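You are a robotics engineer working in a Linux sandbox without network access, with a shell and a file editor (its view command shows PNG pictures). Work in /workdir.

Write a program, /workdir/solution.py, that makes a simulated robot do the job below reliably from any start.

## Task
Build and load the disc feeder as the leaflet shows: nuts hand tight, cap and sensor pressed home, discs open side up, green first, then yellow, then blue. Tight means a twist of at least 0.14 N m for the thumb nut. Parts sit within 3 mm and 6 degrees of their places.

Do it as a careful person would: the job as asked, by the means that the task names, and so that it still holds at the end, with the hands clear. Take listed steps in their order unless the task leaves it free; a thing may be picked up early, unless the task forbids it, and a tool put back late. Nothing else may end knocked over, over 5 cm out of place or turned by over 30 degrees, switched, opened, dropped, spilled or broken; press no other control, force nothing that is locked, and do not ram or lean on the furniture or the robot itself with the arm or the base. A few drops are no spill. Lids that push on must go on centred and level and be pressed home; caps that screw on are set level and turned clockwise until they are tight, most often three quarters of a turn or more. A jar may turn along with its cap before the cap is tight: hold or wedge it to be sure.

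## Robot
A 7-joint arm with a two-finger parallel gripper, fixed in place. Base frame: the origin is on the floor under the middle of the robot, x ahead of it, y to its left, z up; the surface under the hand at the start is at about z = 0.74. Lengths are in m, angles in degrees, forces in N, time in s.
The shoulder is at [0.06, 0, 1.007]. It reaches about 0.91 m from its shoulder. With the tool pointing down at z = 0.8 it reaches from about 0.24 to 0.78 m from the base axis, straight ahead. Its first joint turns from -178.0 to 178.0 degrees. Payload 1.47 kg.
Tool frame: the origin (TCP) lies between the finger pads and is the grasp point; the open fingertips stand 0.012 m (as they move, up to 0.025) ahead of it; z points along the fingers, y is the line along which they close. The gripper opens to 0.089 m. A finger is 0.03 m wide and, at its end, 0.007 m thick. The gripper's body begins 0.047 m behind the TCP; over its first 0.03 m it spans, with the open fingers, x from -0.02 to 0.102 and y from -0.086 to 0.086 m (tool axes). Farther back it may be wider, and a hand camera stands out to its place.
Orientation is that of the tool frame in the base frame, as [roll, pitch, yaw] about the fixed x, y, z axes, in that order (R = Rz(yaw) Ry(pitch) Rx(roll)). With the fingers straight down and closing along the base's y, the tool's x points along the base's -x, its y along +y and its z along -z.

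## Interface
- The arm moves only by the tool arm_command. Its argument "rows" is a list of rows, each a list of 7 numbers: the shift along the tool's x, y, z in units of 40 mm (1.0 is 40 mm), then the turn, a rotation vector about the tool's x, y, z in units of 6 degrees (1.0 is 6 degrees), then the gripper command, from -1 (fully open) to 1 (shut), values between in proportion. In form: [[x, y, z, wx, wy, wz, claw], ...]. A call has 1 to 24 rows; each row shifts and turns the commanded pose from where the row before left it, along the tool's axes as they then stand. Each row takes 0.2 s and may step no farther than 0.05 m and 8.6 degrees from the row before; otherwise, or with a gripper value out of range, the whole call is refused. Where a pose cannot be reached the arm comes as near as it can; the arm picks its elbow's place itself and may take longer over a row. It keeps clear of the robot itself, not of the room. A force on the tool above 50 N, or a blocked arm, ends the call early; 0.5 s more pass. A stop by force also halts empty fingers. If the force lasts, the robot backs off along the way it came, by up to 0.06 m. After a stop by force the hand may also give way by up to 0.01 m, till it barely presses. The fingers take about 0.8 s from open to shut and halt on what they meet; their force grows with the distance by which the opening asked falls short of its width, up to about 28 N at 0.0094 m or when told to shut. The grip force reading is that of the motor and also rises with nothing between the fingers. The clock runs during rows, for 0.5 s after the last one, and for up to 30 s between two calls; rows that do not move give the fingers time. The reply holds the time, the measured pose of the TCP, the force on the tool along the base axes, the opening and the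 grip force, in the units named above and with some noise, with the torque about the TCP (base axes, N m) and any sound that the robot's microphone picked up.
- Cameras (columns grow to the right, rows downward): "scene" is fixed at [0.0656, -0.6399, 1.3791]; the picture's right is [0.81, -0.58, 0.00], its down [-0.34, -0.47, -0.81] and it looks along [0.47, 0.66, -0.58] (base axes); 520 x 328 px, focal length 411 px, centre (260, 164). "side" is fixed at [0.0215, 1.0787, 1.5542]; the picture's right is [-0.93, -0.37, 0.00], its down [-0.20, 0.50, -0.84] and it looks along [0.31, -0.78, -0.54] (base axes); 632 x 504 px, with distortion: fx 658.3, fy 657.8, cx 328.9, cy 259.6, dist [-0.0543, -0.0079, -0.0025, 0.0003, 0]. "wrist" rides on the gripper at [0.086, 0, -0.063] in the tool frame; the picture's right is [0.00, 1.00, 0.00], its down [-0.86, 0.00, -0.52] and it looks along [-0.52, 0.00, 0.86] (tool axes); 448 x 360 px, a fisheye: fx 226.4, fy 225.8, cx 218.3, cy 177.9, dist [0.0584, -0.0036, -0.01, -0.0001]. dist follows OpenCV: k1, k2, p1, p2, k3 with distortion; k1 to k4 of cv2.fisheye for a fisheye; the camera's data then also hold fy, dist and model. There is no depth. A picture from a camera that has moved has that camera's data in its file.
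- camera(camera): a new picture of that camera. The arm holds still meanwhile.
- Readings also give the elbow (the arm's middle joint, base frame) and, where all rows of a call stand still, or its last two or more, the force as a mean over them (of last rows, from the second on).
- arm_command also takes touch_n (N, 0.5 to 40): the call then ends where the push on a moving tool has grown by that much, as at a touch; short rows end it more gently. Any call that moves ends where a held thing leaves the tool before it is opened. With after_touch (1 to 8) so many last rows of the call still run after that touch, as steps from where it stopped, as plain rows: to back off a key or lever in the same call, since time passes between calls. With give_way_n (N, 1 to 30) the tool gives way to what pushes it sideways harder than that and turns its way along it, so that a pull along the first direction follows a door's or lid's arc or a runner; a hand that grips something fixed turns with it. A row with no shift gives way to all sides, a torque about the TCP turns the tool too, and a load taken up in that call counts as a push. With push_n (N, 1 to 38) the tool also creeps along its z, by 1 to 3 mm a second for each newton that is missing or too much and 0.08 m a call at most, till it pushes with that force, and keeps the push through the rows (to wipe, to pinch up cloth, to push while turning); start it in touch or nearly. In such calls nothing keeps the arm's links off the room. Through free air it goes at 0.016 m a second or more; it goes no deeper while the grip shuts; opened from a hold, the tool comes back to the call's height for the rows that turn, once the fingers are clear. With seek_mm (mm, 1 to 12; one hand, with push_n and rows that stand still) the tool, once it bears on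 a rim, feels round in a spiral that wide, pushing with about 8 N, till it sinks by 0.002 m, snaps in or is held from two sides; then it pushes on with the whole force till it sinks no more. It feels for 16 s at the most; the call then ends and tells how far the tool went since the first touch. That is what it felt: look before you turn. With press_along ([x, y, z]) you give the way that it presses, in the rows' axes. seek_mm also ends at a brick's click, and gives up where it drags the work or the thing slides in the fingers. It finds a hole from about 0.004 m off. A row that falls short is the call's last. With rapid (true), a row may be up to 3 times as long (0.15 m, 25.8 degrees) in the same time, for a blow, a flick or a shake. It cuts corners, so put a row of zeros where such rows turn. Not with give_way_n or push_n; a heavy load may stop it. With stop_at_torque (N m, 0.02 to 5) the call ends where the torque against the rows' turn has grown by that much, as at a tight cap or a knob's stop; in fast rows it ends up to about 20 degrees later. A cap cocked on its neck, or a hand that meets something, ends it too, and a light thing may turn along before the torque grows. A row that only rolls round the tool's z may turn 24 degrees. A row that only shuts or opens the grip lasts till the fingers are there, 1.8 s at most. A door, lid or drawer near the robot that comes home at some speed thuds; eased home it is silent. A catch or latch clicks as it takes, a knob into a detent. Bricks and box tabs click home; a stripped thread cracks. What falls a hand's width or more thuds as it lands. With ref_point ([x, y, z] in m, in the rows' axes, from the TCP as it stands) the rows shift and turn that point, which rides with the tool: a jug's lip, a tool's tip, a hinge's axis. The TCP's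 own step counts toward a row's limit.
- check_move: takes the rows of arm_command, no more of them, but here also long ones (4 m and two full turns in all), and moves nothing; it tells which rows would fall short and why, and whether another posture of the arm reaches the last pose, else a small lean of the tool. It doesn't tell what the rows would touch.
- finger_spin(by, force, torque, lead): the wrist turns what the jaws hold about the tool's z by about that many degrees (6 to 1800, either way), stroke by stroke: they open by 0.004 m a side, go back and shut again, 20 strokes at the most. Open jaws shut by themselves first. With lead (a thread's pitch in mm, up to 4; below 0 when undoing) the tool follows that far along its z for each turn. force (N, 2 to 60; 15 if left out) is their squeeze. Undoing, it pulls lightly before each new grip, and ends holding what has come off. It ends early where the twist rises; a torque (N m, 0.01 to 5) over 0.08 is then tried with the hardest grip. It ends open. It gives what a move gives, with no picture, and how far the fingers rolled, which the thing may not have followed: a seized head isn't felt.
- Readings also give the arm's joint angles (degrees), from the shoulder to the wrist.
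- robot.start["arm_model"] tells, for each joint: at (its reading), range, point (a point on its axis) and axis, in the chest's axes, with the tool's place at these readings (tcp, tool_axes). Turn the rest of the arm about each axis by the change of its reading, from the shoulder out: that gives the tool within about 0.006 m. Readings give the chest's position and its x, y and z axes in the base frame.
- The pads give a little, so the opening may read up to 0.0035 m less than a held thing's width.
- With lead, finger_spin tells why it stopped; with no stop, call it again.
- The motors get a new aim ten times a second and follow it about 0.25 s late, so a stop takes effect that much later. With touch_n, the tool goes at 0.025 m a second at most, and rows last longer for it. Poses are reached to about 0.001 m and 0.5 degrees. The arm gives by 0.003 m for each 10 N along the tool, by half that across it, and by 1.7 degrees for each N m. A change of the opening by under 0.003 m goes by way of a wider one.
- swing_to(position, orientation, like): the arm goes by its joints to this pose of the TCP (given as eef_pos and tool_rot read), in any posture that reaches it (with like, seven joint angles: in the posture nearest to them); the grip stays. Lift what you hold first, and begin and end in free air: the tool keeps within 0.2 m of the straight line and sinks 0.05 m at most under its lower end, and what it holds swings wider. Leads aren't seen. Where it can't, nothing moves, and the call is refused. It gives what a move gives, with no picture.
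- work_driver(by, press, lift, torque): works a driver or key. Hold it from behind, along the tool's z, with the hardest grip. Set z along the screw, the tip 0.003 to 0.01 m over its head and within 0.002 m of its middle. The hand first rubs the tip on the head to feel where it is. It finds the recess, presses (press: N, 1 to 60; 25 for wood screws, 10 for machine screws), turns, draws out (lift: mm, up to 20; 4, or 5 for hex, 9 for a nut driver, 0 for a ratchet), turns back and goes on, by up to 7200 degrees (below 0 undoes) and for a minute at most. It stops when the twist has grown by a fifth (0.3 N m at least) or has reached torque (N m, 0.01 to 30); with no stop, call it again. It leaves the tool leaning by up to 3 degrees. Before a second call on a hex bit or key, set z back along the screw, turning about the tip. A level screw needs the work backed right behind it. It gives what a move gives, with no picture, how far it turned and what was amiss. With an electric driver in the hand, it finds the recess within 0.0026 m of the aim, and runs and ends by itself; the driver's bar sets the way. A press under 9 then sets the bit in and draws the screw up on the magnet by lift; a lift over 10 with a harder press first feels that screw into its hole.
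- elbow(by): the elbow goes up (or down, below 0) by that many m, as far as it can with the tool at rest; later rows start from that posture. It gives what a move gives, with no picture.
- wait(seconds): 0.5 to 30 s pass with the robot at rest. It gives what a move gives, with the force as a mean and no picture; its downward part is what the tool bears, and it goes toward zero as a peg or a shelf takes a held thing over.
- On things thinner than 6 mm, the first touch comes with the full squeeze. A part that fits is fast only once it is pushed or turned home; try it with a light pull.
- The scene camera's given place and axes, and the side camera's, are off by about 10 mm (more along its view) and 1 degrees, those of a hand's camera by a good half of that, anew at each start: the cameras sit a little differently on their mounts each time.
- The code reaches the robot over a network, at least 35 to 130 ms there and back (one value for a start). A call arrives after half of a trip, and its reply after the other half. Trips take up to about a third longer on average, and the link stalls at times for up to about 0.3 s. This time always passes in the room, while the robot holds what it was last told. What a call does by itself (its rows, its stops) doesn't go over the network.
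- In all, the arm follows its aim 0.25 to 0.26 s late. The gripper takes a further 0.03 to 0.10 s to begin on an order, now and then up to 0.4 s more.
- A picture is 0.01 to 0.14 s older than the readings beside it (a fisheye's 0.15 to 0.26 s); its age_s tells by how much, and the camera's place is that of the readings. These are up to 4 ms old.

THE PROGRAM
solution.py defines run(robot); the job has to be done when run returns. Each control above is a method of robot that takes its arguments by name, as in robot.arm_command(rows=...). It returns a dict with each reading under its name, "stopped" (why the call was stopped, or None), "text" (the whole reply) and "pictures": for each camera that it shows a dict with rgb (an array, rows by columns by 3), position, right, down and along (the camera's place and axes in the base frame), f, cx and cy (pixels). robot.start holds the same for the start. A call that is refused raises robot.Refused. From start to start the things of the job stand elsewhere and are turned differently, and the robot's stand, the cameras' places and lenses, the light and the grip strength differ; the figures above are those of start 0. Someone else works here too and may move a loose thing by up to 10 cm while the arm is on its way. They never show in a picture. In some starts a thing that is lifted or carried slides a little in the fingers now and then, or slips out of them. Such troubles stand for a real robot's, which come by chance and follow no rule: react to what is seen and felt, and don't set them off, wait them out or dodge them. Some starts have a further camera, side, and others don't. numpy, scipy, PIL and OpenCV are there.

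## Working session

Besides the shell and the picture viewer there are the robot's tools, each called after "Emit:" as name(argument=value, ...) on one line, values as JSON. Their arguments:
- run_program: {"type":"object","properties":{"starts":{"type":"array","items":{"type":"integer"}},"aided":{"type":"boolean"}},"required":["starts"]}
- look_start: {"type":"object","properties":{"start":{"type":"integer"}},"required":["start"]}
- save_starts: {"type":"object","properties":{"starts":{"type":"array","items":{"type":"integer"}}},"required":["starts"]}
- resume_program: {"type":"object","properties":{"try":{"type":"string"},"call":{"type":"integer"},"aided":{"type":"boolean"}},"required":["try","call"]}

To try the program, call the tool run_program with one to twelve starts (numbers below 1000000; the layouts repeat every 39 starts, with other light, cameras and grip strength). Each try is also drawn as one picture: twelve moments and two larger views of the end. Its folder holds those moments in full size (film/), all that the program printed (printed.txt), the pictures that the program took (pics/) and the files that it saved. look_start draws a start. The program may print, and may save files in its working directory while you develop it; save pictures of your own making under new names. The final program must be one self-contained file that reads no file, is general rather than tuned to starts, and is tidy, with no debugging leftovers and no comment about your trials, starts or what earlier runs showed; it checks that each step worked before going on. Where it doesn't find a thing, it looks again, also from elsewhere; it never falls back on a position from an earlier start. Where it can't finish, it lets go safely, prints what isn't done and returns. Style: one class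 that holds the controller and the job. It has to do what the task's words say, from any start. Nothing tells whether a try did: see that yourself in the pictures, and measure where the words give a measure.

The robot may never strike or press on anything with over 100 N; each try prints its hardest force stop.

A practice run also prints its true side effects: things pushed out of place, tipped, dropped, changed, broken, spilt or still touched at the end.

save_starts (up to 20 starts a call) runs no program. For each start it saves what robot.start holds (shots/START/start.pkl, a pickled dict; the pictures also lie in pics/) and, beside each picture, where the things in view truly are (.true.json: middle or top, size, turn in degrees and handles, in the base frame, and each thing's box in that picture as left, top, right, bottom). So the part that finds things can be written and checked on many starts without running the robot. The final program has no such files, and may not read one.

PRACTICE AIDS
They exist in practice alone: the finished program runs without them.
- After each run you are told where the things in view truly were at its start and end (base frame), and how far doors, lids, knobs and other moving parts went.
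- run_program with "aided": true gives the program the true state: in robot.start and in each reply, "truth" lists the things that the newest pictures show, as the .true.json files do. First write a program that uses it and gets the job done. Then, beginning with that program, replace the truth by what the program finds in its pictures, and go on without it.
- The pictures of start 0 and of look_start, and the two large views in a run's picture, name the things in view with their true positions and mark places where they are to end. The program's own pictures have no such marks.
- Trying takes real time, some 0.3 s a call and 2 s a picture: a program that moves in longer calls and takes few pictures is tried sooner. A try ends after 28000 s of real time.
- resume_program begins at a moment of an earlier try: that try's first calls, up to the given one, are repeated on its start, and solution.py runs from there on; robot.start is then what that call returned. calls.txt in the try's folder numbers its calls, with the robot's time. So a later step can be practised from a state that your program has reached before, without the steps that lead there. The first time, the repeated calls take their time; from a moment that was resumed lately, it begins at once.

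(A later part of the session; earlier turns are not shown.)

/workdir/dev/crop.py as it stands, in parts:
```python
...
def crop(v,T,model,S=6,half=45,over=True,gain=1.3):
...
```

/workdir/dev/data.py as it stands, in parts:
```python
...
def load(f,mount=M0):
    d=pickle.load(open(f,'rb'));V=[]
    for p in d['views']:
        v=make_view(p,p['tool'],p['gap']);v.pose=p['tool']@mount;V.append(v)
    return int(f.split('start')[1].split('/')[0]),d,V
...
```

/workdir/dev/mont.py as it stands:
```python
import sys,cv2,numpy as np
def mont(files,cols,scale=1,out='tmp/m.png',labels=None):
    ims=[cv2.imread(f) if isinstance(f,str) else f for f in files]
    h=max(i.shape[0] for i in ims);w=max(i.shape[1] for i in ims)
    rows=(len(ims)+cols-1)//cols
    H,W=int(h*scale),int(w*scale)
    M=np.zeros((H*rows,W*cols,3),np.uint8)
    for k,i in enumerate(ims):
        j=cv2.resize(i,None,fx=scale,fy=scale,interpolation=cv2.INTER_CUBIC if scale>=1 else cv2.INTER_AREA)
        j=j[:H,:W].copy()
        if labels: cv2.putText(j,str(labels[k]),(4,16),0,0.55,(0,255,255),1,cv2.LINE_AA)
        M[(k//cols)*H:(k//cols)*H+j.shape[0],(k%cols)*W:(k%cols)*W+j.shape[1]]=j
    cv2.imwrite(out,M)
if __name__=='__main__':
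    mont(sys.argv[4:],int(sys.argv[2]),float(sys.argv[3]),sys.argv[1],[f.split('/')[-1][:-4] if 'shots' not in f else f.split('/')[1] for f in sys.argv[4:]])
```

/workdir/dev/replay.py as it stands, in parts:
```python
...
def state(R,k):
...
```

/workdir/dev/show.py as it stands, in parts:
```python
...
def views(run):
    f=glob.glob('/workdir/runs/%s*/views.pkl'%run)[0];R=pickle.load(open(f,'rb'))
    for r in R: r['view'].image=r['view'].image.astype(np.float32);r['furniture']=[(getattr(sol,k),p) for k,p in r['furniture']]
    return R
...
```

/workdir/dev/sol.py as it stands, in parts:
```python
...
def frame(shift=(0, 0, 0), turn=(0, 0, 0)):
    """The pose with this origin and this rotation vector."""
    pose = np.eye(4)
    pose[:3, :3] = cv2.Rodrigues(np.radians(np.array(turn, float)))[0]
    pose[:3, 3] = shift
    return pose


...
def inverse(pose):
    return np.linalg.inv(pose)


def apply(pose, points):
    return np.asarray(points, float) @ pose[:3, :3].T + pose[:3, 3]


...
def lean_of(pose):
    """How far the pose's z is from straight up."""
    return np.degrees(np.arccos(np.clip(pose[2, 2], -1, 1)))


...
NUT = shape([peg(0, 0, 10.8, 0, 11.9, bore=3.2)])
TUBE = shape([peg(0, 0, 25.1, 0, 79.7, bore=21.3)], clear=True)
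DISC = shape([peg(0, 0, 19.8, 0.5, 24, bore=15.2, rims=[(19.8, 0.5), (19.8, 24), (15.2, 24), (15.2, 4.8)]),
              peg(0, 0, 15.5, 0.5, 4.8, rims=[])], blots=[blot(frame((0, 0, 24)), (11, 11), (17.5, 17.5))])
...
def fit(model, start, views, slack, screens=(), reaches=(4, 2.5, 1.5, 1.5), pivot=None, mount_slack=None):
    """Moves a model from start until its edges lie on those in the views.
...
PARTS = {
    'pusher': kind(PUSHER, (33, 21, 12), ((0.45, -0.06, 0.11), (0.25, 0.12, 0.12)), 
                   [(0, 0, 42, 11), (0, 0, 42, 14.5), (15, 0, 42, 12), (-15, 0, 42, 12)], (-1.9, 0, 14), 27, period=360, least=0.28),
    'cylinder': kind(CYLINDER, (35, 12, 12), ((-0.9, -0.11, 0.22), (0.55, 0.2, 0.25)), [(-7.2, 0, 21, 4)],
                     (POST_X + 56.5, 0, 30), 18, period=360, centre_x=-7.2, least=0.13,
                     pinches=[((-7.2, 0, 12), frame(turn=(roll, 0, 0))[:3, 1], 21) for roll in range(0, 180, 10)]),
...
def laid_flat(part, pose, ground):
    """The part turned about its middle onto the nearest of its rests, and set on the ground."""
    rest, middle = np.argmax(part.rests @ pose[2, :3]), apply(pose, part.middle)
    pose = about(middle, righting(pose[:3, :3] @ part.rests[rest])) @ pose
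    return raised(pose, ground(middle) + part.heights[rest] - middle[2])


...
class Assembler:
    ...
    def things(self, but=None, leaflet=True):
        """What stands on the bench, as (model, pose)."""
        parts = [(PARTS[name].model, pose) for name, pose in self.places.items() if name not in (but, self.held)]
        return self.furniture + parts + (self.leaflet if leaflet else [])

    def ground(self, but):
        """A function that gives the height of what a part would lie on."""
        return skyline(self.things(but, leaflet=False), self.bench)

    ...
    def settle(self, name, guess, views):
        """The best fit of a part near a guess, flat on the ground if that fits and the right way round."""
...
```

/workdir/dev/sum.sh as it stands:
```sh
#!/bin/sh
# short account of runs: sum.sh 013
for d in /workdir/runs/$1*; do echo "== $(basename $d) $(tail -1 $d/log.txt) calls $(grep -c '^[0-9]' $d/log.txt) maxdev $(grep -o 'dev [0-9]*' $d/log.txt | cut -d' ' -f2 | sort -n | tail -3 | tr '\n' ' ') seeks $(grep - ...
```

Emit:
run_program(starts=[12,37,27,1])

```text
start 12: the program ran to its end; ended at 627 s after 342 calls; force stops 0; side effects: none; picture: runs/021_start12/film.png
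truly, at the start (base frame, m): pusher block middle [0.338, 0.197, 0.759], turned 69.0 degrees; air cylinder middle [0.394, 0.433, 0.761], turned -114.0 degrees; magazine bridge middle [0.684, 0.083, 0.752], turned -42.0 degrees; magazine tube middle [0.583, -0.129, 0.78], turned 75.0 degrees; test disc middle [0.642, 0.265, 0.752], turned -104.0 degrees; test disc middle [0.282, 0.477, 0.756], turned -95.0 degrees; test disc middle [0.433, 0.593, 0.752], turned 6.0 degrees; light sensor middle [0.883, 0.148, 0.757], turned -102.0 degrees; thumb nut middle [0.438, 0.042, 0.746], turned -12.0 degrees; thumb nut middle [0.805, 0.158, 0.746], turned 29.0 degrees; pivot cap middle [0.403, 0.136, 0.748], turned 61.0 degrees; kitting tray middle [0.283, 0.402, 0.746], turned -33.0 degrees; linen tray middle [0.08, 0.582, 0.755], turned -45.0 degrees
truly, at the end (base frame, m): pusher block middle [0.499, 0.24, 0.773], turned -44.0 degrees; air cylinder middle [0.446, 0.294, 0.787], turned -46.0 degrees; magazine bridge middle [0.541, 0.199, 0.789], turned -45.0 degrees; magazine tube middle [0.583, -0.129, 0.78], turned 75.0 degrees; test disc middle [0.642, 0.265, 0.752], turned -104.0 degrees; test disc middle [0.282, 0.477, 0.756], turned -95.0 degrees; test disc middle [0.433, 0.593, 0.752], turned 6.0 degrees; light sensor middle [0.622, 0.183, 0.771], turned -45.0 degrees; thumb nut middle [0.506, 0.164, 0.803], turned -16.0 degrees; thumb nut middle [0.805, 0.158, 0.746], turned 29.0 degrees; pivot cap middle [0.406, 0.334, 0.794], turned -179.0 degrees; kitting tray middle [0.684, 0.02, 0.746], turned -45.0 degrees; leaflet middle [0.691, 0.467, 0.873], turned -35.0 degrees
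Stopped: the hand has no room to grip the second nut. Not fitted: second nut, tube, green disc, yellow disc, blue disc.

start 37: the program ran to its end; ended at 1341 s after 689 calls; force stops 0; side effects: none; picture: runs/021_start37/film.png
truly, at the start (base frame, m): pusher block middle [0.541, 0.361, 0.759], turned -108.0 degrees; air cylinder middle [0.38, 0.13, 0.757], turned -122.0 degrees; magazine bridge middle [0.689, -0.054, 0.752], turned 136.0 degrees; magazine tube middle [0.767, 0.146, 0.78], turned 117.0 degrees; test disc middle [0.716, 0.208, 0.752], turned 126.0 degrees; test disc middle [0.405, 0.457, 0.756], turned -48.0 degrees; test disc middle [0.66, 0.261, 0.752], turned -114.0 degrees; light sensor middle [0.784, -0.06, 0.761], turned -1.0 degrees; thumb nut middle [0.5, 0.008, 0.746], turned 26.0 degrees; thumb nut middle [0.892, 0.052, 0.746], turned 24.0 degrees; pivot cap middle [0.534, 0.541, 0.748], turned 57.0 degrees
truly, at the end (base frame, m): pusher block middle [0.57, 0.17, 0.773], turned -45.0 degrees; air cylinder middle [0.517, 0.223, 0.787], turned -44.0 degrees; magazine bridge middle [0.612, 0.128, 0.789], turned 135.0 degrees; magazine tube middle [0.613, 0.128, 0.827], turned 117.0 degrees; test disc middle [0.609, 0.13, 0.766], turned 159.0 degrees; test disc middle [0.405, 0.457, 0.756], turned -48.0 degrees; test disc middle [0.66, 0.261, 0.752], turned -114.0 degrees; light sensor middle [0.692, 0.112, 0.771], turned -45.0 degrees; thumb nut middle [0.646, 0.163, 0.803], turned 18.0 degrees; thumb nut middle [0.577, 0.093, 0.803], turned 7.0 degrees; pivot cap middle [0.477, 0.263, 0.794], turned -32.0 degrees; linen tray middle [0.151, 0.511, 0.755], turned -45.0 degrees; kitting tray middle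 [0.349, 0.386, 0.746], turned -43.0 degrees
Stopped: the green disc was not found. Not fitted: green disc, yellow disc, blue disc.

start 27: the program ran to its end; ended at 1000 s after 547 calls; force stops 0; side effects: none; picture: runs/021_start27/film.png
truly, at the start (base frame, m): pusher block middle [0.443, 0.471, 0.763], turned 131.0 degrees; air cylinder middle [0.263, 0.161, 0.757], turned -51.0 degrees; magazine bridge middle [0.445, -0.197, 0.752], turned 21.0 degrees; magazine tube middle [0.327, -0.204, 0.784], turned -171.0 degrees; test disc middle [0.546, 0.267, 0.752], turned 158.0 degrees; test disc middle [0.702, 0.421, 0.752], turned 84.0 degrees; test disc middle [0.297, 0.274, 0.752], turned -122.0 degrees; light sensor middle [0.215, -0.199, 0.757], turned -97.0 degrees; thumb nut middle [0.673, -0.219, 0.746], turned 25.0 degrees; thumb nut middle [0.251, 0.021, 0.746], turned -165.0 degrees; pivot cap middle [0.298, 0.447, 0.751], turned -115.0 degrees; leaflet middle [0.74, 0.06, 0.873], turned -102.0 degrees; kitting tray middle [0.398, -0.17, 0.746], turned -90.0 degrees
truly, at the end (base frame, m): pusher block middle [0.423, 0.118, 0.773], turned -90.0 degrees; air cylinder middle [0.423, 0.193, 0.787], turned -90.0 degrees; magazine bridge middle [0.423, 0.058, 0.789], turned 90.0 degrees; magazine tube middle [0.424, 0.058, 0.827], turned -126.0 degrees; test disc middle [0.422, 0.057, 0.766], turned 141.0 degrees; test disc middle [0.423, 0.059, 0.79], turned 76.0 degrees; test disc middle [0.424, 0.058, 0.814], turned -155.0 degrees; light sensor middle [0.469, -0.01, 0.771], turned -90.0 degrees; thumb nut middle [0.374, 0.058, 0.803], turned 51.0 degrees; thumb nut middle [0.472, 0.058, 0.803], turned -167.0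 degrees; pivot cap middle [0.423, 0.249, 0.794], turned -81.0 degrees; kitting tray middle [0.398, -0.17, 0.746], turned -90.0 degrees; leaflet middle [0.74, 0.06, 0.873], turned -102.0 degrees; kitting tray middle [0.378, 0.419, 0.746], turned -94.0 degrees
The feeder is built and loaded.

start 1: the program ran to its end; ended at 1132 s after 565 calls; force stops 0; side effects: none; picture: runs/021_start1/film.png
truly, at the start (base frame, m): pusher block middle [0.254, 0.226, 0.759], turned -45.0 degrees; air cylinder middle [0.353, 0.449, 0.761], turned 175.0 degrees; magazine bridge middle [0.543, 0.029, 0.748], turned 169.0 degrees; magazine tube middle [0.253, 0.068, 0.78], turned 45.0 degrees; test disc middle [0.668, 0.341, 0.752], turned -102.0 degrees; test disc middle [0.477, 0.364, 0.756], turned 143.0 degrees; test disc middle [0.399, 0.38, 0.756], turned -163.0 degrees; light sensor middle [0.341, -0.171, 0.761], turned 83.0 degrees; thumb nut middle [0.442, -0.289, 0.746], turned -105.0 degrees; thumb nut middle [0.299, -0.213, 0.75], turned 28.0 degrees; pivot cap middle [0.615, 0.338, 0.748], turned 119.0 degrees; kitting tray middle [0.394, 0.381, 0.746], turned -89.0 degrees; linen tray middle [0.368, 0.655, 0.755], turned -90.0 degrees; leaflet middle [0.734, 0.056, 0.873], turned -82.0 degrees
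truly, at the end (base frame, m): pusher block middle [0.424, 0.117, 0.773], turned -90.0 degrees; air cylinder middle [0.424, 0.193, 0.787], turned -90.0 degrees; magazine bridge middle [0.423, 0.058, 0.789], turned 90.0 degrees; magazine tube middle [0.423, 0.058, 0.827], turned 45.0 degrees; test disc middle [0.424, 0.058, 0.766], turned -151.0 degrees; test disc middle [0.422, 0.058, 0.79], turned 116.0 degrees; test disc middle [0.423, 0.057, 0.814], turned 166.0 degrees; light sensor middle [0.469, -0.01, 0.771], turned -90.0 degrees; thumb nut middle [0.472, 0.058, 0.803], turned -19.0 degrees; thumb nut middle [0.374, 0.058, 0.803], turned 55.0 degrees; pivot cap middle [0.423, 0.249, 0.794], turned -1.0 degrees; kitting tray middle [0.396, -0.169, 0.746], turned -90.0 degrees; leaflet middle [0.734, 0.056, 0.873], turned -82.0 degrees; kitting tray middle [0.394, 0.381, 0.746], turned -89.0 degrees
green disc: there is no clear way for the hand
The feeder is built and loaded.
```

```bash
cd /workdir && dev/sum.sh 021 200 30
```

```text
== 021_start1 cpu 214.32 calls 386 maxdev 12 12 12  seeks 2
 # park [ 465.55 -145.75 795.99] lean 10.00 part lean 0.08
 # MISHAP green disc there is no clear way for the hand
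 # fallen green disc [((0.8), (1.28), (0.46), ([669., 342., 752.]), 0), ((0.8), (1.28), (0.46), ([669., 342., 752.]), 0), ((0.8), (1.27), (0.46), ([669., 342., 752.]), 0)]
475 set_fingers<release<put 2 [423.4 58. 894.7] gap 48.3 heard: thud
== 021_start12 cpu 111.72 calls 228 maxdev 9 10 17  seeks 1
 # park [617.45 -28.98 776.36] lean 52.50 part lean 1.20
181 park<install<work 5 {'touch_n': 3} [617.9 -29.7 777. ] gap 31.9 STOP stopped in row 5: the force on the tool changed by as much as was asked
== 021_start27 cpu 161.18 calls 379 maxdev 10 11 14  seeks 2
423 set_fingers<release<put 2 [423. 57.4 894.2] gap 48.8 heard: thud
 # park [446.06 398.41 774. ] lean 20.00 part lean 0.01
462 park<install<work 5 {'touch_n': 3} [446.7 397.9 775.2] gap 39.3 STOP stopped in row 5: the force on the tool changed by as much as was asked
== 021_start37 cpu 328.35 calls 457 maxdev 11 11 12  seeks 1
 # park [570.09 -1.51 771.74] lean 10.00 part lean 0.01
 # park [658.19 -70.76 776.5 ] lean 52.50 part lean 0.98
 # park [712.58 -57.99 793.35] lean 10.00 part lean 0.06
510 set_fingers<release<put 2 [612.9 128.2 894.1] gap 49.0 heard: thud
 # fallen green disc [((0.63), (0.06), (0.1), ([510., 226., 809.]), 89), ((0.63), (0.06), (0.1), ([510., 226., 809.]), 89), ((0.63), (0.06), (0.1), ([510., 226., 809.]), 89)]
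 # fallen green disc [((0.35), (0.0), (0.33), ([118., 647., 774.]), 108), ((0.27), (-0.02), (0.24), ([295., 533., 764.]), 90), ((0.26), (-0.02), (0.25), ([295., 533., 764.]), 90)]
 # fallen green disc [((0.33), (0.0), (0.26), ([129., 365., 763.]), 84), ((0.18), (-0.03), (0.27), ([119., 368., 764.]), 90), ((0.18), (-0.03), (0.27), ([119., 367., 764.]), 90)]
 # fallen green disc [((0.19), (-0.03), (0.25), ([119., 374., 764.]), 90), ((0.2), (-0.0), (0.0), ([127., 360., 757.]), 93), ((0.23), (-0.02), (0.22), ([302., 527., 777.]), 53)]
 # fallen green disc [((0.2), (-0.01), (0.17), ([206., 399., 761.]), 90), ((0.22), (-0.01), (0.17), ([189., 382., 761.]), 90), ((0.16), (-0.03), (0.18), ([323., 547., 761.]), 90)]
```

```bash
cd /workdir && grep -n "== install green" -A60 runs/021_start37/log.txt | cut -c1-220 | sed 's/ F \[[^]]*\]//' | grep -v "travel<" | head -70; echo; grep -n "== install second" -A10 runs/021_start12/log.txt | cut -c1-220; grep "spot" runs/021_start12/log.txt
```

```text
558:== install green disc cpu 193
564-  view 75 inspect<approach<pick
565-  # settle green disc 0.73 287.70 rival 0.84 98.92 lean 0.01 180.00 [ 0.22  0.33 -0.66]
566-  # newest 0.72
567-  # grip [ 0.   -0.   35.13] [-173.87  -46.59   -0.  ] 40 20 twist -32.56 lean 0.01
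568-487 set_fingers<approach<pick 2  [715.8 207.7 844. ] gap 59.8 J [19 52 -2 59  2 68 32]   
571-  view 76 inspect<approach<pick
572-  # settle green disc 0.64 355.06 rival 0.76 95.38 lean 0.01 179.98 [-0.15  0.13 -0.05]
573-  # newest 0.60
574-492 pick<install<work   [716.4 207.7 798.2] gap 59.8 J [19 56 -2 61  2 63 32]   dev 0
575-493 pick<install<work 3 {'touch_n': 6} [716.8 207.9 775.1] gap 59.8 J [19 58 -2 62  2 61 32]   
576-494 set_fingers<pick<install 2  [716.9 207.9 775.4] gap 39.5 J [19 58 -2 62  2 61 32]   
577-  view 77 pick<install<_install2
578-  # gripped 0.44 [-0.05 -0.04  0.01] [ 0.67 -0.27 -0.07]
579-497 pick<install<work 4 {'touch_n': 14} [716.7 208.2 787.5] gap 39.5 J [19 56 -2 61  2 62 32]   
586-  view 78 check_hold<bring<put
587-  # hold 0.66 [-0.02 -0.02 -0.01] [ 0.01 -0.    0.  ] <
588-  # hold 0.71 [-0.37 -0.07  0.24] [ 0.05 -0.17  0.01] 
589-506 bring<put<install   [612.8 128.  906.2] gap 39.5 J [11 22  2 99 -1 59 -1]   dev 2
590-  view 79 check_hold<bring<put
591-  # hold 0.65 [-0.02 -0.01  0.02] [ 0. -0.  0.] <
592-  # hold 0.70 [-0.36 -0.06  0.26] [ 0.06 -0.16  0.02] 
593-509 seat<put<install 3 {'touch_n': 4} [613.2 128.2 894.5] gap 39.5 J [ 11  22   2 100  -1  58  -2]   
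594-  # seat [ 0.6  -0.03  0.72] False
595-510 set_fingers<release<put 2  [612.9 128.2 894.1] gap 49.0 J [ 11  22   2 100  -1  58  -2]    heard: thud
596-511 release<put<install 3  [611.9 129.4 917.9] gap 49.0 J [11 21  2 98 -1 61 -2]   
597-512 install<work<run 3  [612.7 129.  943.1] gap 88.7 J [11 20  2 96 -1 65 -2]   
601-  view 80 look_from<is_home<install
602-  # home green disc 0.32 [ 0.72  0.15 -0.39  1.09]
606-  view 81 look_from<is_home<install
607-  # home green disc 0.29 [0.74 0.13 0.24 1.15]
611-  view 82 look_from<is_home<install
612-  # home green disc 0.31 [0.65 0.14 0.18 0.99]
616-  view 83 look_from<is_home<install
617-  # home green disc 0.34 [0.75 0.17 0.13 1.15]

388:== install second nut cpu 110
389-336 travel<hover<approach   [615.5 168.4 862.2] F [-0.4 -1.   0.5] gap 88.4 J [  6  23  11 108  -2  42 -24]   dev 2
390-337 travel<hover<approach   [707.9 162.8 864.2] F [-0.3 -0.5  0.7] gap 88.4 J [  8  35   7  91  -2  40 -12]   dev 2
391-338 travel<hover<approach   [784.2 152.3 864.1] F [-0.1  0.   0.6] gap 88.4 J [10 46  3 73 -1 41 -3]   dev 2
392-339 travel<hover<approach   [784.1 152.7 833.1] F [-0.5  0.  -0.8] gap 88.4 J [10 49  3 74 -1 37 -3]   dev 2
393-  view 56 inspect<approach<pick
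394-  # settle second nut 0.70 43.16 rival 0.70 43.16 lean 7.33 7.33 [-1.25  0.24  0.11]
395-  # newest 0.68
396-342 withdraw<work<run 4 {'touch_n': 15} [784.4 150.1 903.8] F [-0.1 -0.7 -0.1] gap 88.4 J [ 9 44  3 71 -1 45 -3]   
397-cpu 111.72
  # spot pusher [0.71 0.15 0.11]
  # spot cylinder [0.3  0.08 0.08]
  # spot sensor [0.6  0.11]
  # spot bridge [0.69]
  # spot cap [0.41]
  # spot green disc [0.47]
  # spot yellow disc [0.55]
  # spot blue disc [0.58]
  # spot first nut [0.51 0.57 0.06 0.14]
  # spot second nut [0.51 0.06 0.14]
  # spot tube [0.41 0.08 0.07]
```

```bash
cd /workdir && cat dev/t_why.py dev/replay.py dev/show.py dev/t_plan.py
```

```text
from t_plan import *
st,n=int(sys.argv[1]),sys.argv[2]
R,A=world(st);A._name=n;p=PARTS[n];P=A.places[n]
for m in list(PARTS)[:list(PARTS).index(n)]: A.places[m]=A.feeder@PARTS[m].goal
print(st,n,'r',radius_of(P[:3,3]),'az',azimuth(P[:3,3]),'in feeder',(inverse(A.feeder)@P)[:3,3],'in leaflet',(inverse(A.leaflet[0][1])@P)[:3,3],'leaflet seen',any(t['name']=='leaflet' for t in layout(st)),'leaflet normal vs az',wrap(yaw_of(A.leaflet[0][1])+90-azimuth(P[:3,3])))
G=righting_grips(p,P,740);print(len(G),'grips')
rows=[]
for c,ih,w in G:
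    t=P@inverse(ih);cl=[clearance(hull(t,w,w+7),[q],30) for q in A.things(but=n)]
    rows.append((round(min(cl),1),int(np.argmin(cl))==len(cl)-1,round(c),round(180-lean_of(t)),round(twist_of(t)),round(stretch(t)),ih[:3,3].round(),A.rate(n,P,ih,w,(7,12,20))))
for r in sorted(rows,key=lambda r:-r[0])[:5]: print(r)
from show import *
import sol
def state(R,k):
    r=R[k];A=Assembler(SimpleNamespace(start=dict(eef_pos=[.45,0,1.0],tool_rot=[180,0,0],finger_gap=.0888)))
    T=r['view'].tool;A.reading=dict(eef_pos=T[:3,3]/1e3,tool_rot=Rotation.from_matrix(T[:3,:3]).as_euler('xyz',degrees=True),finger_gap=r['view'].gap/1e3);A.aim=T
    A.feeder=r['feeder'];A.bench_colour=r['bench'];A.places=dict(r['places']);A.held,A.in_hand,A.width=r['held'],r['in_hand'],r['width']
    A.leaflet=[f for f in r['furniture'] if f[0] is LEAFLET];A.furniture=[f for f in r['furniture'] if f[0] is not LEAFLET]
    A.left=list(PARTS)[list(PARTS).index(r['name'] or 'pusher'):]
    A.note=lambda *w: print('  #',*w)
    return A
# usage: show.py RUN view numbers... ; overlays held part, places and feeder
from data import *
import sol
def views(run):
    f=glob.glob('/workdir/runs/%s*/views.pkl'%run)[0];R=pickle.load(open(f,'rb'))
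    for r in R: r['view'].image=r['view'].image.astype(np.float32);r['furniture']=[(getattr(sol,k),p) for k,p in r['furniture']]
    return R
if __name__=='__main__':
    R=views(sys.argv[1]);ims=[];a=[x for x in sys.argv[2:] if x[0]!='-'];raw='-r' in sys.argv;full='-f' in sys.argv
    for k in map(int,a):
        r=R[k];v=r['view'];n=R[min(k+1,len(R)-1)]
        it=[(PARTS[m].model,p) for m,p in n['places'].items() if m!=r['held']]+[(FEEDER,r['feeder'])]
        if r['held']: it=[(PARTS[r['held']].model,v.tool@(n['in_hand'] if n['held']==r['held'] else r['in_hand']))]+it
        im=draw(v,[] if raw else it,2 if full else 3);ims.append(im[:640] if full else im[390:930,360:960])
    mont(ims,2 if full else 3,1,'tmp/a.png',a)
# planner and flow on all layouts from the true places, with a kinematic mock
from replay import *
import json,time,sol
def layout(st):
    T={}
    for f in glob.glob('/workdir/shots/%d/pics/*.true.json'%st):
        d=json.load(open(f))
        for t in (d if isinstance(d,list) else d['things']): T[(t['name'],round(t['centre'][0],2),round(t['centre'][1],2))]=t
    return list(T.values())
FE=pickle.load(open('/workdir/tmp/feed0.pkl','rb'))
class Mock:
    Refused=KeyError
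    def __init__(s): s.T=hand((450,0,1050),0);s.q=posture(s.T);s.gap=OPEN;s.start=s.read();s.calls=0;s.low=(99,'');s.far=0;s.swings=0;s.j=np.zeros(7);s.high=0
    def read(s,stop=None): return dict(eef_pos=s.T[:3,3]/1e3,tool_rot=Rotation.from_matrix(s.T[:3,:3]).as_euler('xyz',degrees=True),finger_gap=s.gap/1e3,stopped=stop,text='snap',contact_force=[0,0,0],**{'joint angles':list(s.q)})
    def check(s,who):
        A=s.A;P=hull(s.T,s.gap)
        if who!='travel': s.q,m=solve(s.T,s.q);s.far+=m>1;return
        c=min(clearance(P,A.things(),10),P[:,2].min()-740+9)
        if c<s.low[0]: s.low=(round(float(c),1),A._name+':'+sys._getframe(4).f_code.co_name)
        s.j=np.maximum(s.j,np.abs(s.q))
        if A.held:
            P=apply(s.T@A.in_hand,PARTS[A.held].corners);c=clearance(P,A.things(),10)+3
            if c<s.low[0]: s.low=(round(float(c),1),A._name+':cargo')
    def arm_command(s,rows,**o):
        s.calls+=1
        for r in rows:
            assert np.linalg.norm(r[:3])*40<=50 and np.linalg.norm(r[3:6])*6<=8.6,r
            s.T=s.T@frame(np.array(r[:3])*40,np.array(r[3:6])*6);g=OPEN*(1-r[6])/2
            w=s.A.width if s.A.held else s.A._w if sys._getframe(3).f_code.co_name=='pick' and sys._getframe(2).f_code.co_name=='set_fingers' else 0
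            s.gap=max(g,w);s.check('rows')
        if 'push_n' in o: s.T=s.A._seat
        return s.read()
    def swing_to(s,position,orientation,like):
        s.calls+=1;s.swings+=1;T=frame(np.array(position)*1e3,Rotation.from_euler('xyz',orientation,degrees=True).as_rotvec(degrees=True));q0=s.q;q1,m=solve(T,like);s.far+=m>1
        who=sys._getframe(2).f_code.co_name
        for t in np.linspace(0,1,int(np.abs(q1-q0).max()/3)+2)[1:]: s.q=q0+(q1-q0)*t;s.T=forward(s.q)[0];s.check(who)
        s.T=T;s.q=q1;return s.read()
    def wait(s,seconds): return s.read()
    def finger_spin(s,**o): s.gap=32;return s.read('twist')
class Blind(Assembler):
    def look(s): return SimpleNamespace(tool=s.tool)
    def inspect(s,name): pass
    def check_hold(s): return 0
    def is_home(s,name): s.places[name]=s.feeder@PARTS[name].goal;return True
    def plan_grip(s,name): g=Assembler.plan_grip(s,name);s._w=g[1];return g
    def seat(s,name,goal): s._seat=goal@inverse(s.in_hand);return Assembler.seat(s,name,goal)
    def note(s,*w):
        if w[0]=='grip' and w[-1]>1: s.story.append('%s:tilt%.0f'%(s._name[:6],w[-1]))
        if w[0]=='park': s.story.append('%s:park(%.0f,%.0f)'%(s._name[:6],w[3],w[5]))
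        if w[0]=='MISHAP': s.story.append(str(w[2]))
sol.fit=lambda model,start,*a,**k: SimpleNamespace(pose=start,support=1,merit=1)
def world(st):
    R=Mock();A=R.A=Blind(R);A.story=[];_,x,y,yaw=FE[st];W=A.feeder=level(x*1e3,y*1e3,740,yaw);L=layout(st);A.furniture=[(FEEDER,W)]
    names={'pusher block':['pusher'],'air cylinder':['cylinder'],'magazine bridge':['bridge'],'magazine tube':['tube'],'test disc':['green disc','yellow disc','blue disc'],'light sensor':['sensor'],'thumb nut':['first nut','second nut'],'pivot cap':['cap']}
    for t in L:
        P=level(t['centre'][0]*1e3,t['centre'][1]*1e3,t['foot_top_z'][0]*1e3,t['yaw'])
        if t['name']=='leaflet': A.leaflet=[(LEAFLET,P)]
        elif t['name']=='kitting tray': A.furniture.append((TRAY,P))
        elif names.get(t['name']): A.places[names[t['name']].pop(0)]=P
    if not A.leaflet: A.leaflet=[(LEAFLET,W@level(0,310,0))]
    return R,A
if __name__=='__main__':
  for st in map(int,sys.argv[1:]):
    R,A=world(st);t=time.time()
    for n in PARTS:
        A._name=n;A.left=list(PARTS)[list(PARTS).index(n):]
        if n not in A.places: A.places[n]=A.feeder@PARTS[n].goal;A.story.append('('+n+')');continue
        try: A.install(n)
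        except RuntimeError as e: A.story.append('FATAL %s'%e);A.held=None;A.places[n]=A.feeder@PARTS[n].goal
    print(st,'calls',R.calls,R.swings,'low',R.low,'far',R.far,'j3,5',R.j[[2,4]].round(),A.story,'%.0fs'%(time.time()-t),flush=True)
```

```bash
cd /workdir && cat dev/data.py dev/t6.py dev/t7.py | head -80; python dev/show.py 021_start37 80 81 -r && cp tmp/a.png tmp/b.png; python dev/show.py 021_start12 56 -f
```

```text
import sys,pickle,glob;sys.path.insert(0,'/workdir/dev')
from sol import *
from mont import mont
np.set_printoptions(precision=2,suppress=True,linewidth=220)
M0=np.eye(4);M0[:3,:3]=Rotation.from_euler('xyz',[-31.15,0,90],degrees=True).as_matrix();M0[:3,3]=[86.2,0,-63.5]
def files(): return sorted(glob.glob('/workdir/runs/*/survey.pkl'),key=lambda f:int(f.split('start')[1].split('/')[0]))
def load(f,mount=M0):
    d=pickle.load(open(f,'rb'));V=[]
    for p in d['views']:
        v=make_view(p,p['tool'],p['gap']);v.pose=p['tool']@mount;V.append(v)
    return int(f.split('start')[1].split('/')[0]),d,V
def draw(v,items,S=3,box=None,screens=[]):
    im=cv2.resize(np.clip(v.image[:,:,::-1]*1.2,0,255).astype(np.uint8),None,fx=S,fy=S,interpolation=cv2.INTER_CUBIC);A=[]
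    for m,T in items:
        f=match_edges(v,m,T,list(screens),1.5)
        if f is None: continue
        uv=project(v,f.points)[0];A.append(uv)
        for q,w,o,c in zip(uv,f.weight,f.offset,f.sharpness): 
            x,y=np.round((q+0.5)*S-0.5).astype(int);im[y:y+1+(S>2),x:x+1+(S>2)]=(0,255,0) if abs(o)<0.6 and c>.2 else (0,0,255)
    if box and A:
        uv=A[0];c=((uv.max(0)+uv.min(0))/2*S).astype(int);x0=max(0,c[0]-box//2);y0=max(0,c[1]-box//2);im=im[y0:y0+box,x0:x0+box]
    return im
KIND={'pusher block':(PUSHER,23.6),'air cylinder':(CYLINDER,23.8),'magazine bridge':(BRIDGE,16),'magazine tube':(TUBE,80),'test disc':(DISC,24),'light sensor':(SENSOR,34),'thumb nut':(NUT,12),'pivot cap':(CAP,14)}
def truths(d):
    out=[]
    for t in d['start']['truth']:
        if t['name'] in KIND: out.append((t['name'],level(t['centre'][0]*1e3,t['centre'][1]*1e3,t['foot_top_z'][0]*1e3,t['yaw'])))
    return out
def calibrated():
    C=pickle.load(open('/workdir/tmp/cal.pkl','rb'))
    for f in files():
        st=int(f.split('start')[1].split('/')[0])
        if st in C: yield (*load(f,C[st][1]),C[st][0])
from crop import *
R=views(sys.argv[1]);name=sys.argv[2];ims=[]
for k in map(int,sys.argv[3:]):
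    r=R[k];n=R[min(k+1,len(R)-1)];v=r['view']
    T=v.tool@(n['in_hand'] if n['held']==name else r['in_hand']) if r['held']==name else n['places'][name]
    for over in (False,True): ims.append(crop(v,T,PARTS[name].model,5,36,over))
mont(ims,4,1,'tmp/a.png')
from crop import *
# t7.py name half RUN... : raw crops of the part in all inspect/find views
name=sys.argv[1];half=int(sys.argv[2]);ims=[];lab=[]
for run in sys.argv[3:]:
    run,_,rng=run.partition(':');R=views(run);ks=range(*map(int,rng.split('-'))) if rng else range(len(R))
    for k in ks:
        r=R[k]
        if r['name']!=name or r['held'] or not ('inspect' in r['chain'] or 'find' in r['chain']) or 'survey' in r['chain']: continue
        n=next((q for q in R[k+1:] if name in q['places']),None)
        if n is None: continue
        v=r['view'];T=n['places'][name];uv,ok=project(v,apply(inverse(v.pose),T[:3,3]))
        if not ok: continue
        c=crop(v,T,PARTS[name].model,4,half,False,1);c=np.clip(c*(200/np.percentile(c,99)),0,255).astype(np.uint8)
        ims.append(cv2.resize(c,(160,160),interpolation=cv2.INTER_AREA));lab.append('%s %d L%.0f'%(run[9:],k,lean_of(T)))
ims=[cv2.putText(i.copy(),l,(2,12),0,.42,(255,255,255),1) for i,l in zip(ims,lab)][:70];ims+=[ims[0]*0]*(-len(ims)%10)
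cv2.imwrite('tmp/a.png',np.vstack([np.hstack(ims[i:i+10]) for i in range(0,len(ims),10)]))
```

View /workdir/tmp/b.png

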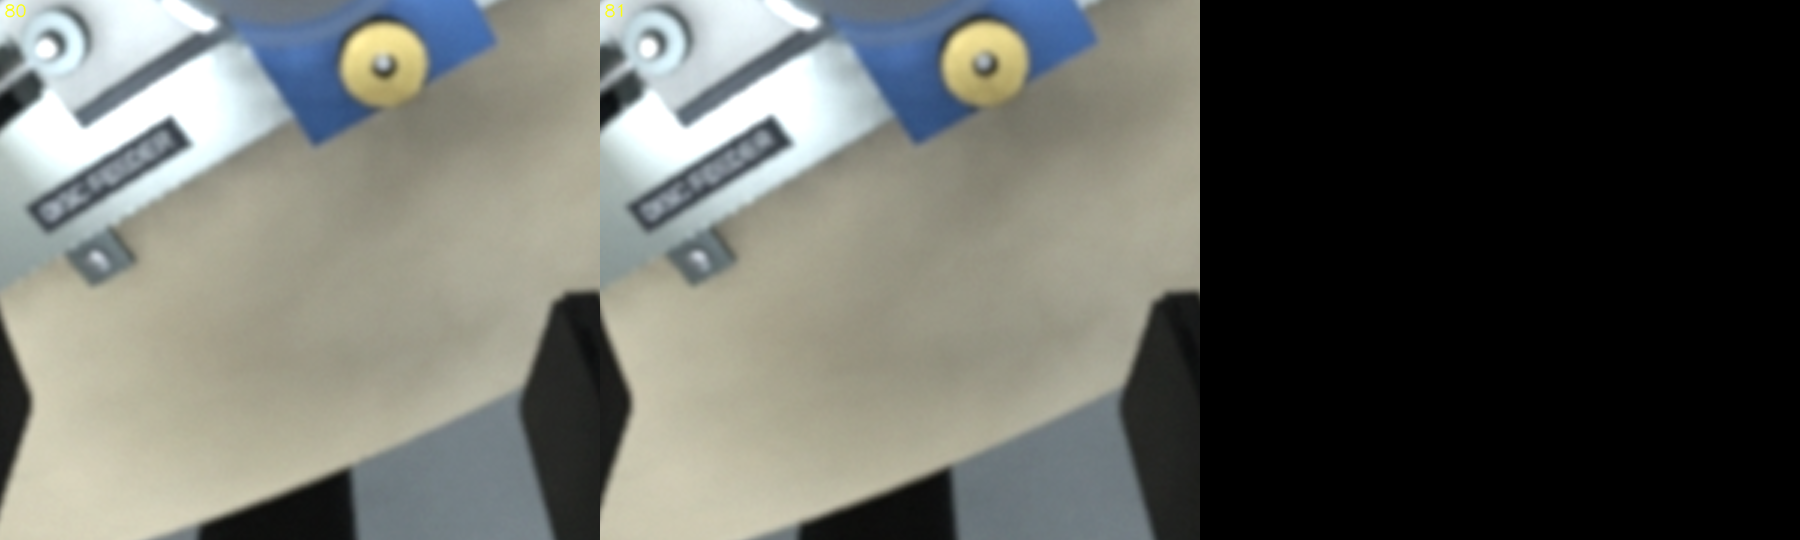

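View /workdir/tmp/a.png

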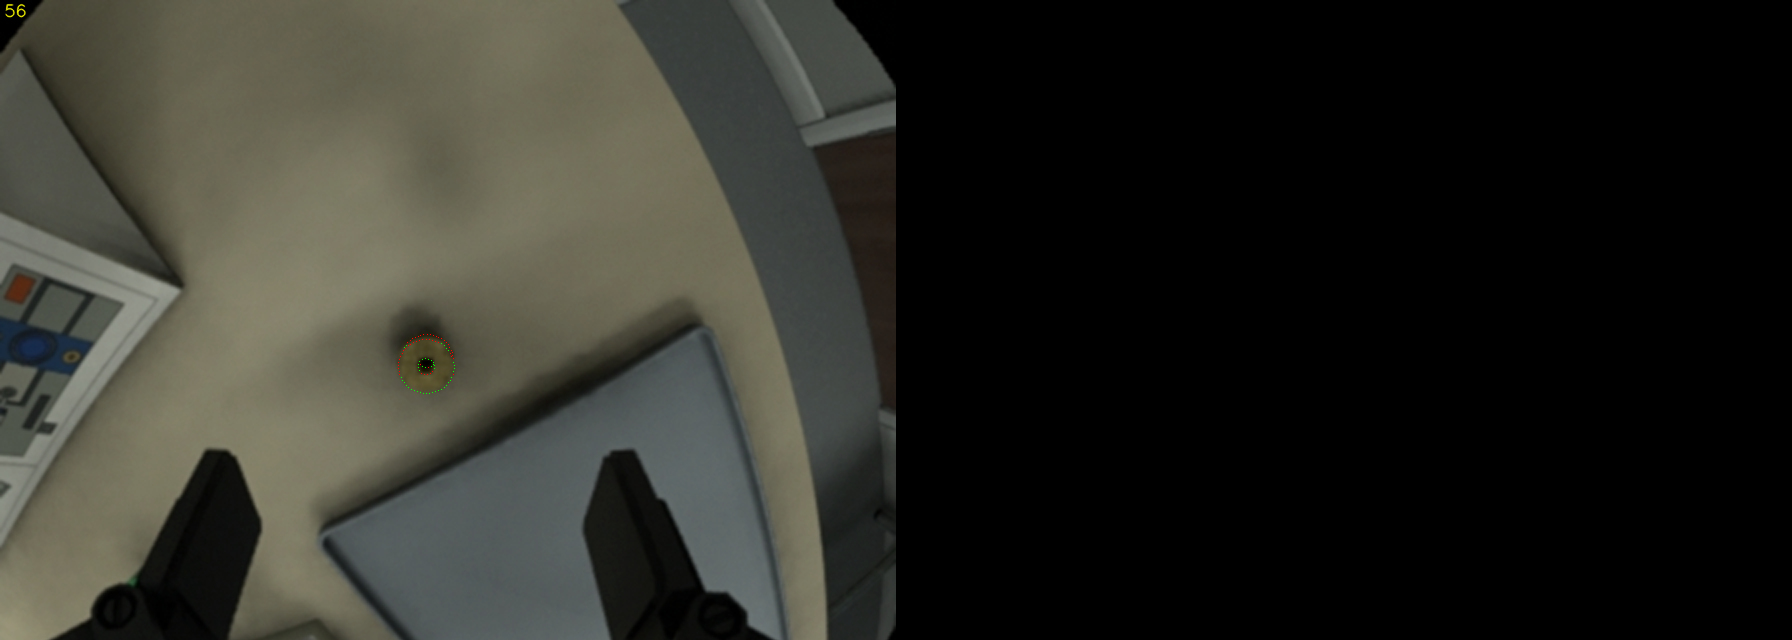

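```bash
cd /workdir && cat dev/crop.py && cat > /tmp/t.py <<'E'
import sys;sys.path.insert(0,'/workdir/dev')
from replay import *
from crop import crop
R=views('021_start37');ims=[]
for k in (80,83):
    r=R[k];T=r['feeder']@PARTS['green disc'].goal
    for over in (False,True): ims.append(crop(r['view'],T,DISC,4,45,over))
R=views('021_start12');r=R[56];A=state(R,56);n='second nut';p=PARTS[n]
g=A.places[n];print(g[:3,3]);ground=A.ground(n)
for s in [(0,0,0),(1.5,1.5,0),(-1.5,1.5,0),(-1.5,-1.5,0),(1.5,-1.5,0)]:
    st=frame(s)@g
    for pose,slack in ((laid_flat(p,st,ground),(4,4,.3,.1,.1,5)),(st,(4,4,3,4,4,5))):
        f=fit(NUT,pose,[r['view']],slack,A.things(but=n),(5,3,2,1.5),frame(apply(pose,p.middle)));print(s,f.support,f.merit,f.pose[:3,3],lean_of(f.pose))
f=A.settle(n,g,[r['view']])
for T in (g,f.pose):
    for over in (False,True): ims.append(crop(r['view'],T,NUT,7,26,over)[:360,:360])
mont(ims,4,1,'tmp/a.png')
E
python /tmp/t.py
```

```text
# crop.py out RUN:view:name ... raw|overlay close crops round a part
from show import *
def crop(v,T,model,S=6,half=45,over=True,gain=1.3):
    c=apply(T,(model.low+model.high)/2);uv=project(v,apply(inverse(v.pose),c))[0]
    im=cv2.resize(np.clip(v.image[:,:,::-1]*gain,0,255).astype(np.uint8),None,fx=S,fy=S,interpolation=cv2.INTER_CUBIC)
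    if over:
        f=match_edges(v,model,T,[],1.5)
        if f is not None:
            for q,o,k in zip(project(v,f.points)[0],f.offset,f.sharpness):
                x,y=np.round((q+0.5)*S-0.5).astype(int);im[y:y+2,x:x+2]=(0,255,0) if abs(o)<0.6 and k>.2 else (0,0,255)
    im=cv2.copyMakeBorder(im,half*S,half*S,half*S,half*S,0);x,y=(uv*S).astype(int)
    return im[y:y+2*half*S,x:x+2*half*S]
def part_views(R,name,who=('pick','check_hold')):
    out=[]
    for k,r in enumerate(R):
        n=R[min(k+1,len(R)-1)];v=r['view']
        if r['who'] not in who: continue
        if r['held']==name: T=v.tool@(n['in_hand'] if n['held']==name else r['in_hand'])
        elif r['held'] is None and name in n['places'] and name not in r['fitted'] and distance(n['places'][name],v.tool)<25: T=n['places'][name]
        else: continue
        out.append((k,v,T))
    return out
if __name__=='__main__':
    ims=[];name=sys.argv[1];half=int(sys.argv[2])
    for run in sys.argv[3:]:
        if run[0]=='-': continue
        for k,v,T in part_views(views(run),name)[:4]:
            ims.append(crop(v,T,PARTS[name].model,max(2,220//half),half,'-r' not in sys.argv))
    mont(ims,4,1,'tmp/a.png')
[804.56 157.8  739.95]
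(0, 0, 0) 0.49314030776467294 21.696781690655936 [805.01 158.03 739.98] 0.00055652749040574
(0, 0, 0) 0.5911418899431716 25.2311901867006 [804.88 157.88 740.29] 1.198831862266692
(1.5, 1.5, 0) 0.4954765952749174 21.453846409755172 [805.02 158.09 739.98] 0.0005385538922561253
(1.5, 1.5, 0) 0.5654824270052723 24.441785071468352 [805.05 158.09 740.58] 0.39993762406355177
(-1.5, 1.5, 0) 0.4965351608475421 21.609846621841463 [804.99 158.13 739.98] 0.0007365360310154826
(-1.5, 1.5, 0) 0.699312323247082 42.605433799074824 [803.32 158.06 740.05] 7.253091244423806
(-1.5, -1.5, 0) 0.49251798714973943 21.65787690029811 [805.   158.02 739.97] 0.0006998455019077563
(-1.5, -1.5, 0) 0.5738293487244306 23.8750902978248 [804.83 157.87 740.17] 1.3961848537467665
(1.5, -1.5, 0) 0.48901010810095874 21.417816432446536 [805.03 157.98 739.98] 0.0005059190611507477
(1.5, -1.5, 0) 0.5674170048881991 24.6679191425235 [805.09 158.02 740.65] 0.4682633151668457
  # settle second nut 0.49430875524957374 21.768357067341963 rival 0.49430875524957374 21.768357067341963 lean 0.0006135081025800525 0.0006135081025800525 [0.45 0.2  0.02]
```

View /workdir/tmp/a.png

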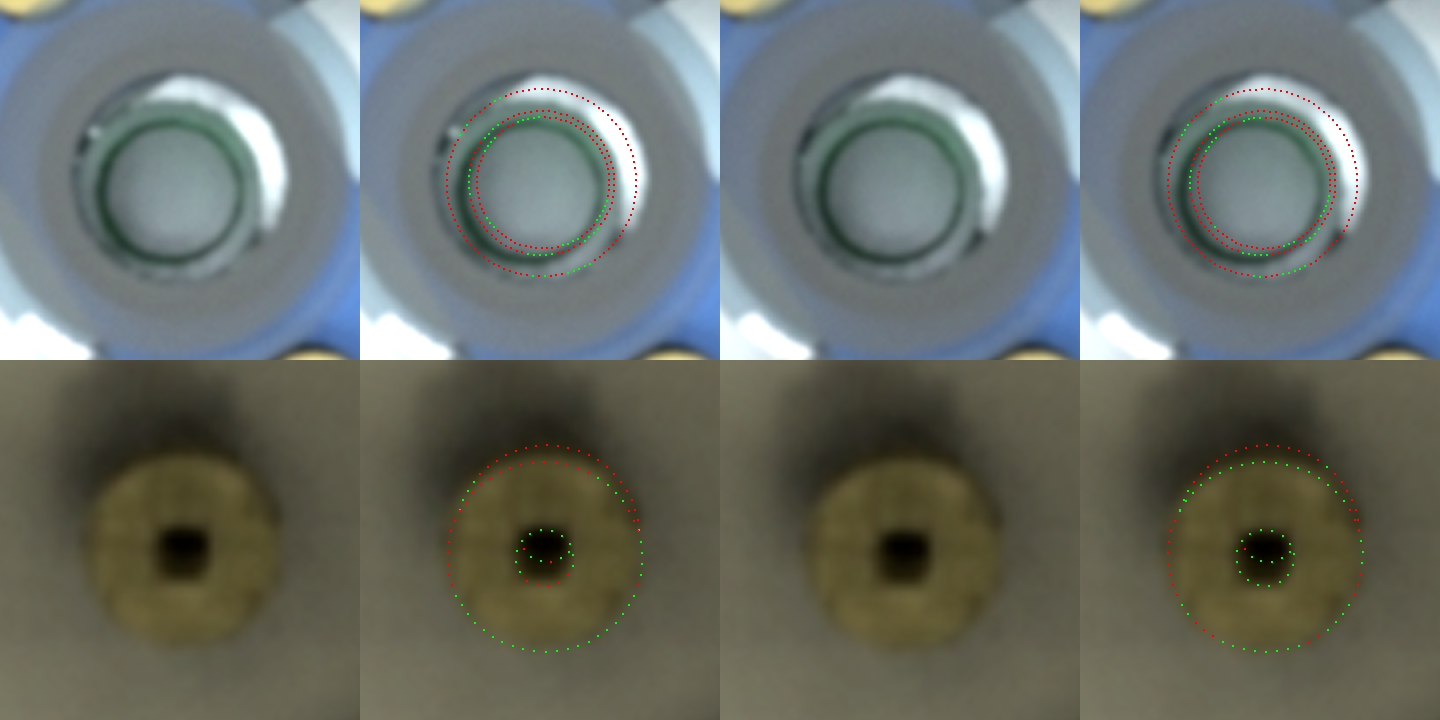

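```bash
cd /workdir
ls runs/021_start37; cat > /tmp/t.py <<'E'
import sys;sys.path.insert(0,'/workdir/dev')
from replay import *
import os
for f in sorted(glob.glob('/workdir/runs/*/views.pkl')):
    run=f.split('/')[3]
    if run<'016':continue
    try:R=views(run+'/..')
    except Exception as e:
        R=pickle.load(open(f,'rb'))
        for r in R: r['view'].image=r['view'].image.astype(np.float32);r['furniture']=[(getattr(sol,k),p) for k,p in r['furniture']]
    for k,r in enumerate(R):
        if r['name']=='green disc' and 'is_home' in r.get('chain',[]):
            A=state(R,k);G=r['feeder']@PARTS['green disc'].goal;o=A.things(but='green disc')
            b=max((fit(DISC,G@frame((x,0,0)),[r['view']],(3,1,.1,.1,.1,1),o) for x in (-6,-3,0,3,6)),key=lambda f:f.support)
            T=r['feeder']@PARTS['tube'].goal;t=fit(TUBE,T,[r['view']],(1,1,.1,.1,.1,1),A.things(but='tube'))
            print(run,k,'disc',round(b.support,2),(inverse(G)@b.pose)[:2,3],'tube',round(t.support,2),(inverse(T)@t.pose)[:2,3]);break
E
python /tmp/t.py; python - <<'E'
import json;d=json.load(open('/workdir/shots/37/pics/000_wrist.true.json'));print(str(d)[:700])
E
```

```text
calls.txt
film
film.png
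log.txt
pics
printed.txt
solution.py
views.pkl
019_start3 67 disc 0.76 [1.08 1.93] tube 0.61 [0.04 1.19]
019_start6 67 disc 0.7 [0.91 1.08] tube 0.54 [-0.06  0.75]
020_start34 117 disc 0.58 [0.75 0.4 ] tube 0.57 [0.22 0.21]
020_start9 78 disc 0.4 [-6.03 -0.13] tube 0.61 [0.32 1.08]
021_start1 76 disc 0.78 [-0.68  1.54] tube 0.61 [0.11 0.6 ]
021_start27 67 disc 0.67 [ 0.64 -0.1 ] tube 0.57 [0.41 0.61]
021_start37 80 disc 0.68 [-3.49 -0.33] tube 0.5 [0.15 0.63]
{'time_s': 0.0, 'things': [{'name': 'pusher block', 'centre': [0.541, 0.361, 0.759], 'size': [0.066, 0.042, 0.038], 'yaw': -108.0, 'tilt': 0, 'foot_top_z': [0.74, 0.778], 'box': [400, 164, 426, 189]}, {'name': 'air cylinder', 'centre': [0.38, 0.13, 0.757], 'size': [0.133, 0.024, 0.035], 'yaw': -122.0, 'tilt': 0, 'foot_top_z': [0.74, 0.775], 'box': [334, 78, 381, 126]}, {'name': 'magazine bridge', 'centre': [0.689, -0.054, 0.752], 'size': [0.058, 0.126, 0.016], 'yaw': 136.0, 'tilt': 0, 'foot_top_z': [0.744, 0.76], 'box': [226, 205, 279, 249]}, {'name': 'magazine tube', 'centre': [0.767, 0.146, 0.78], 'size': [0.05, 0.05, 0.08], 'yaw': 117.0, 'tilt': 0, 'foot_top_z': [0.74, 0.82]}, {'name': 't
```

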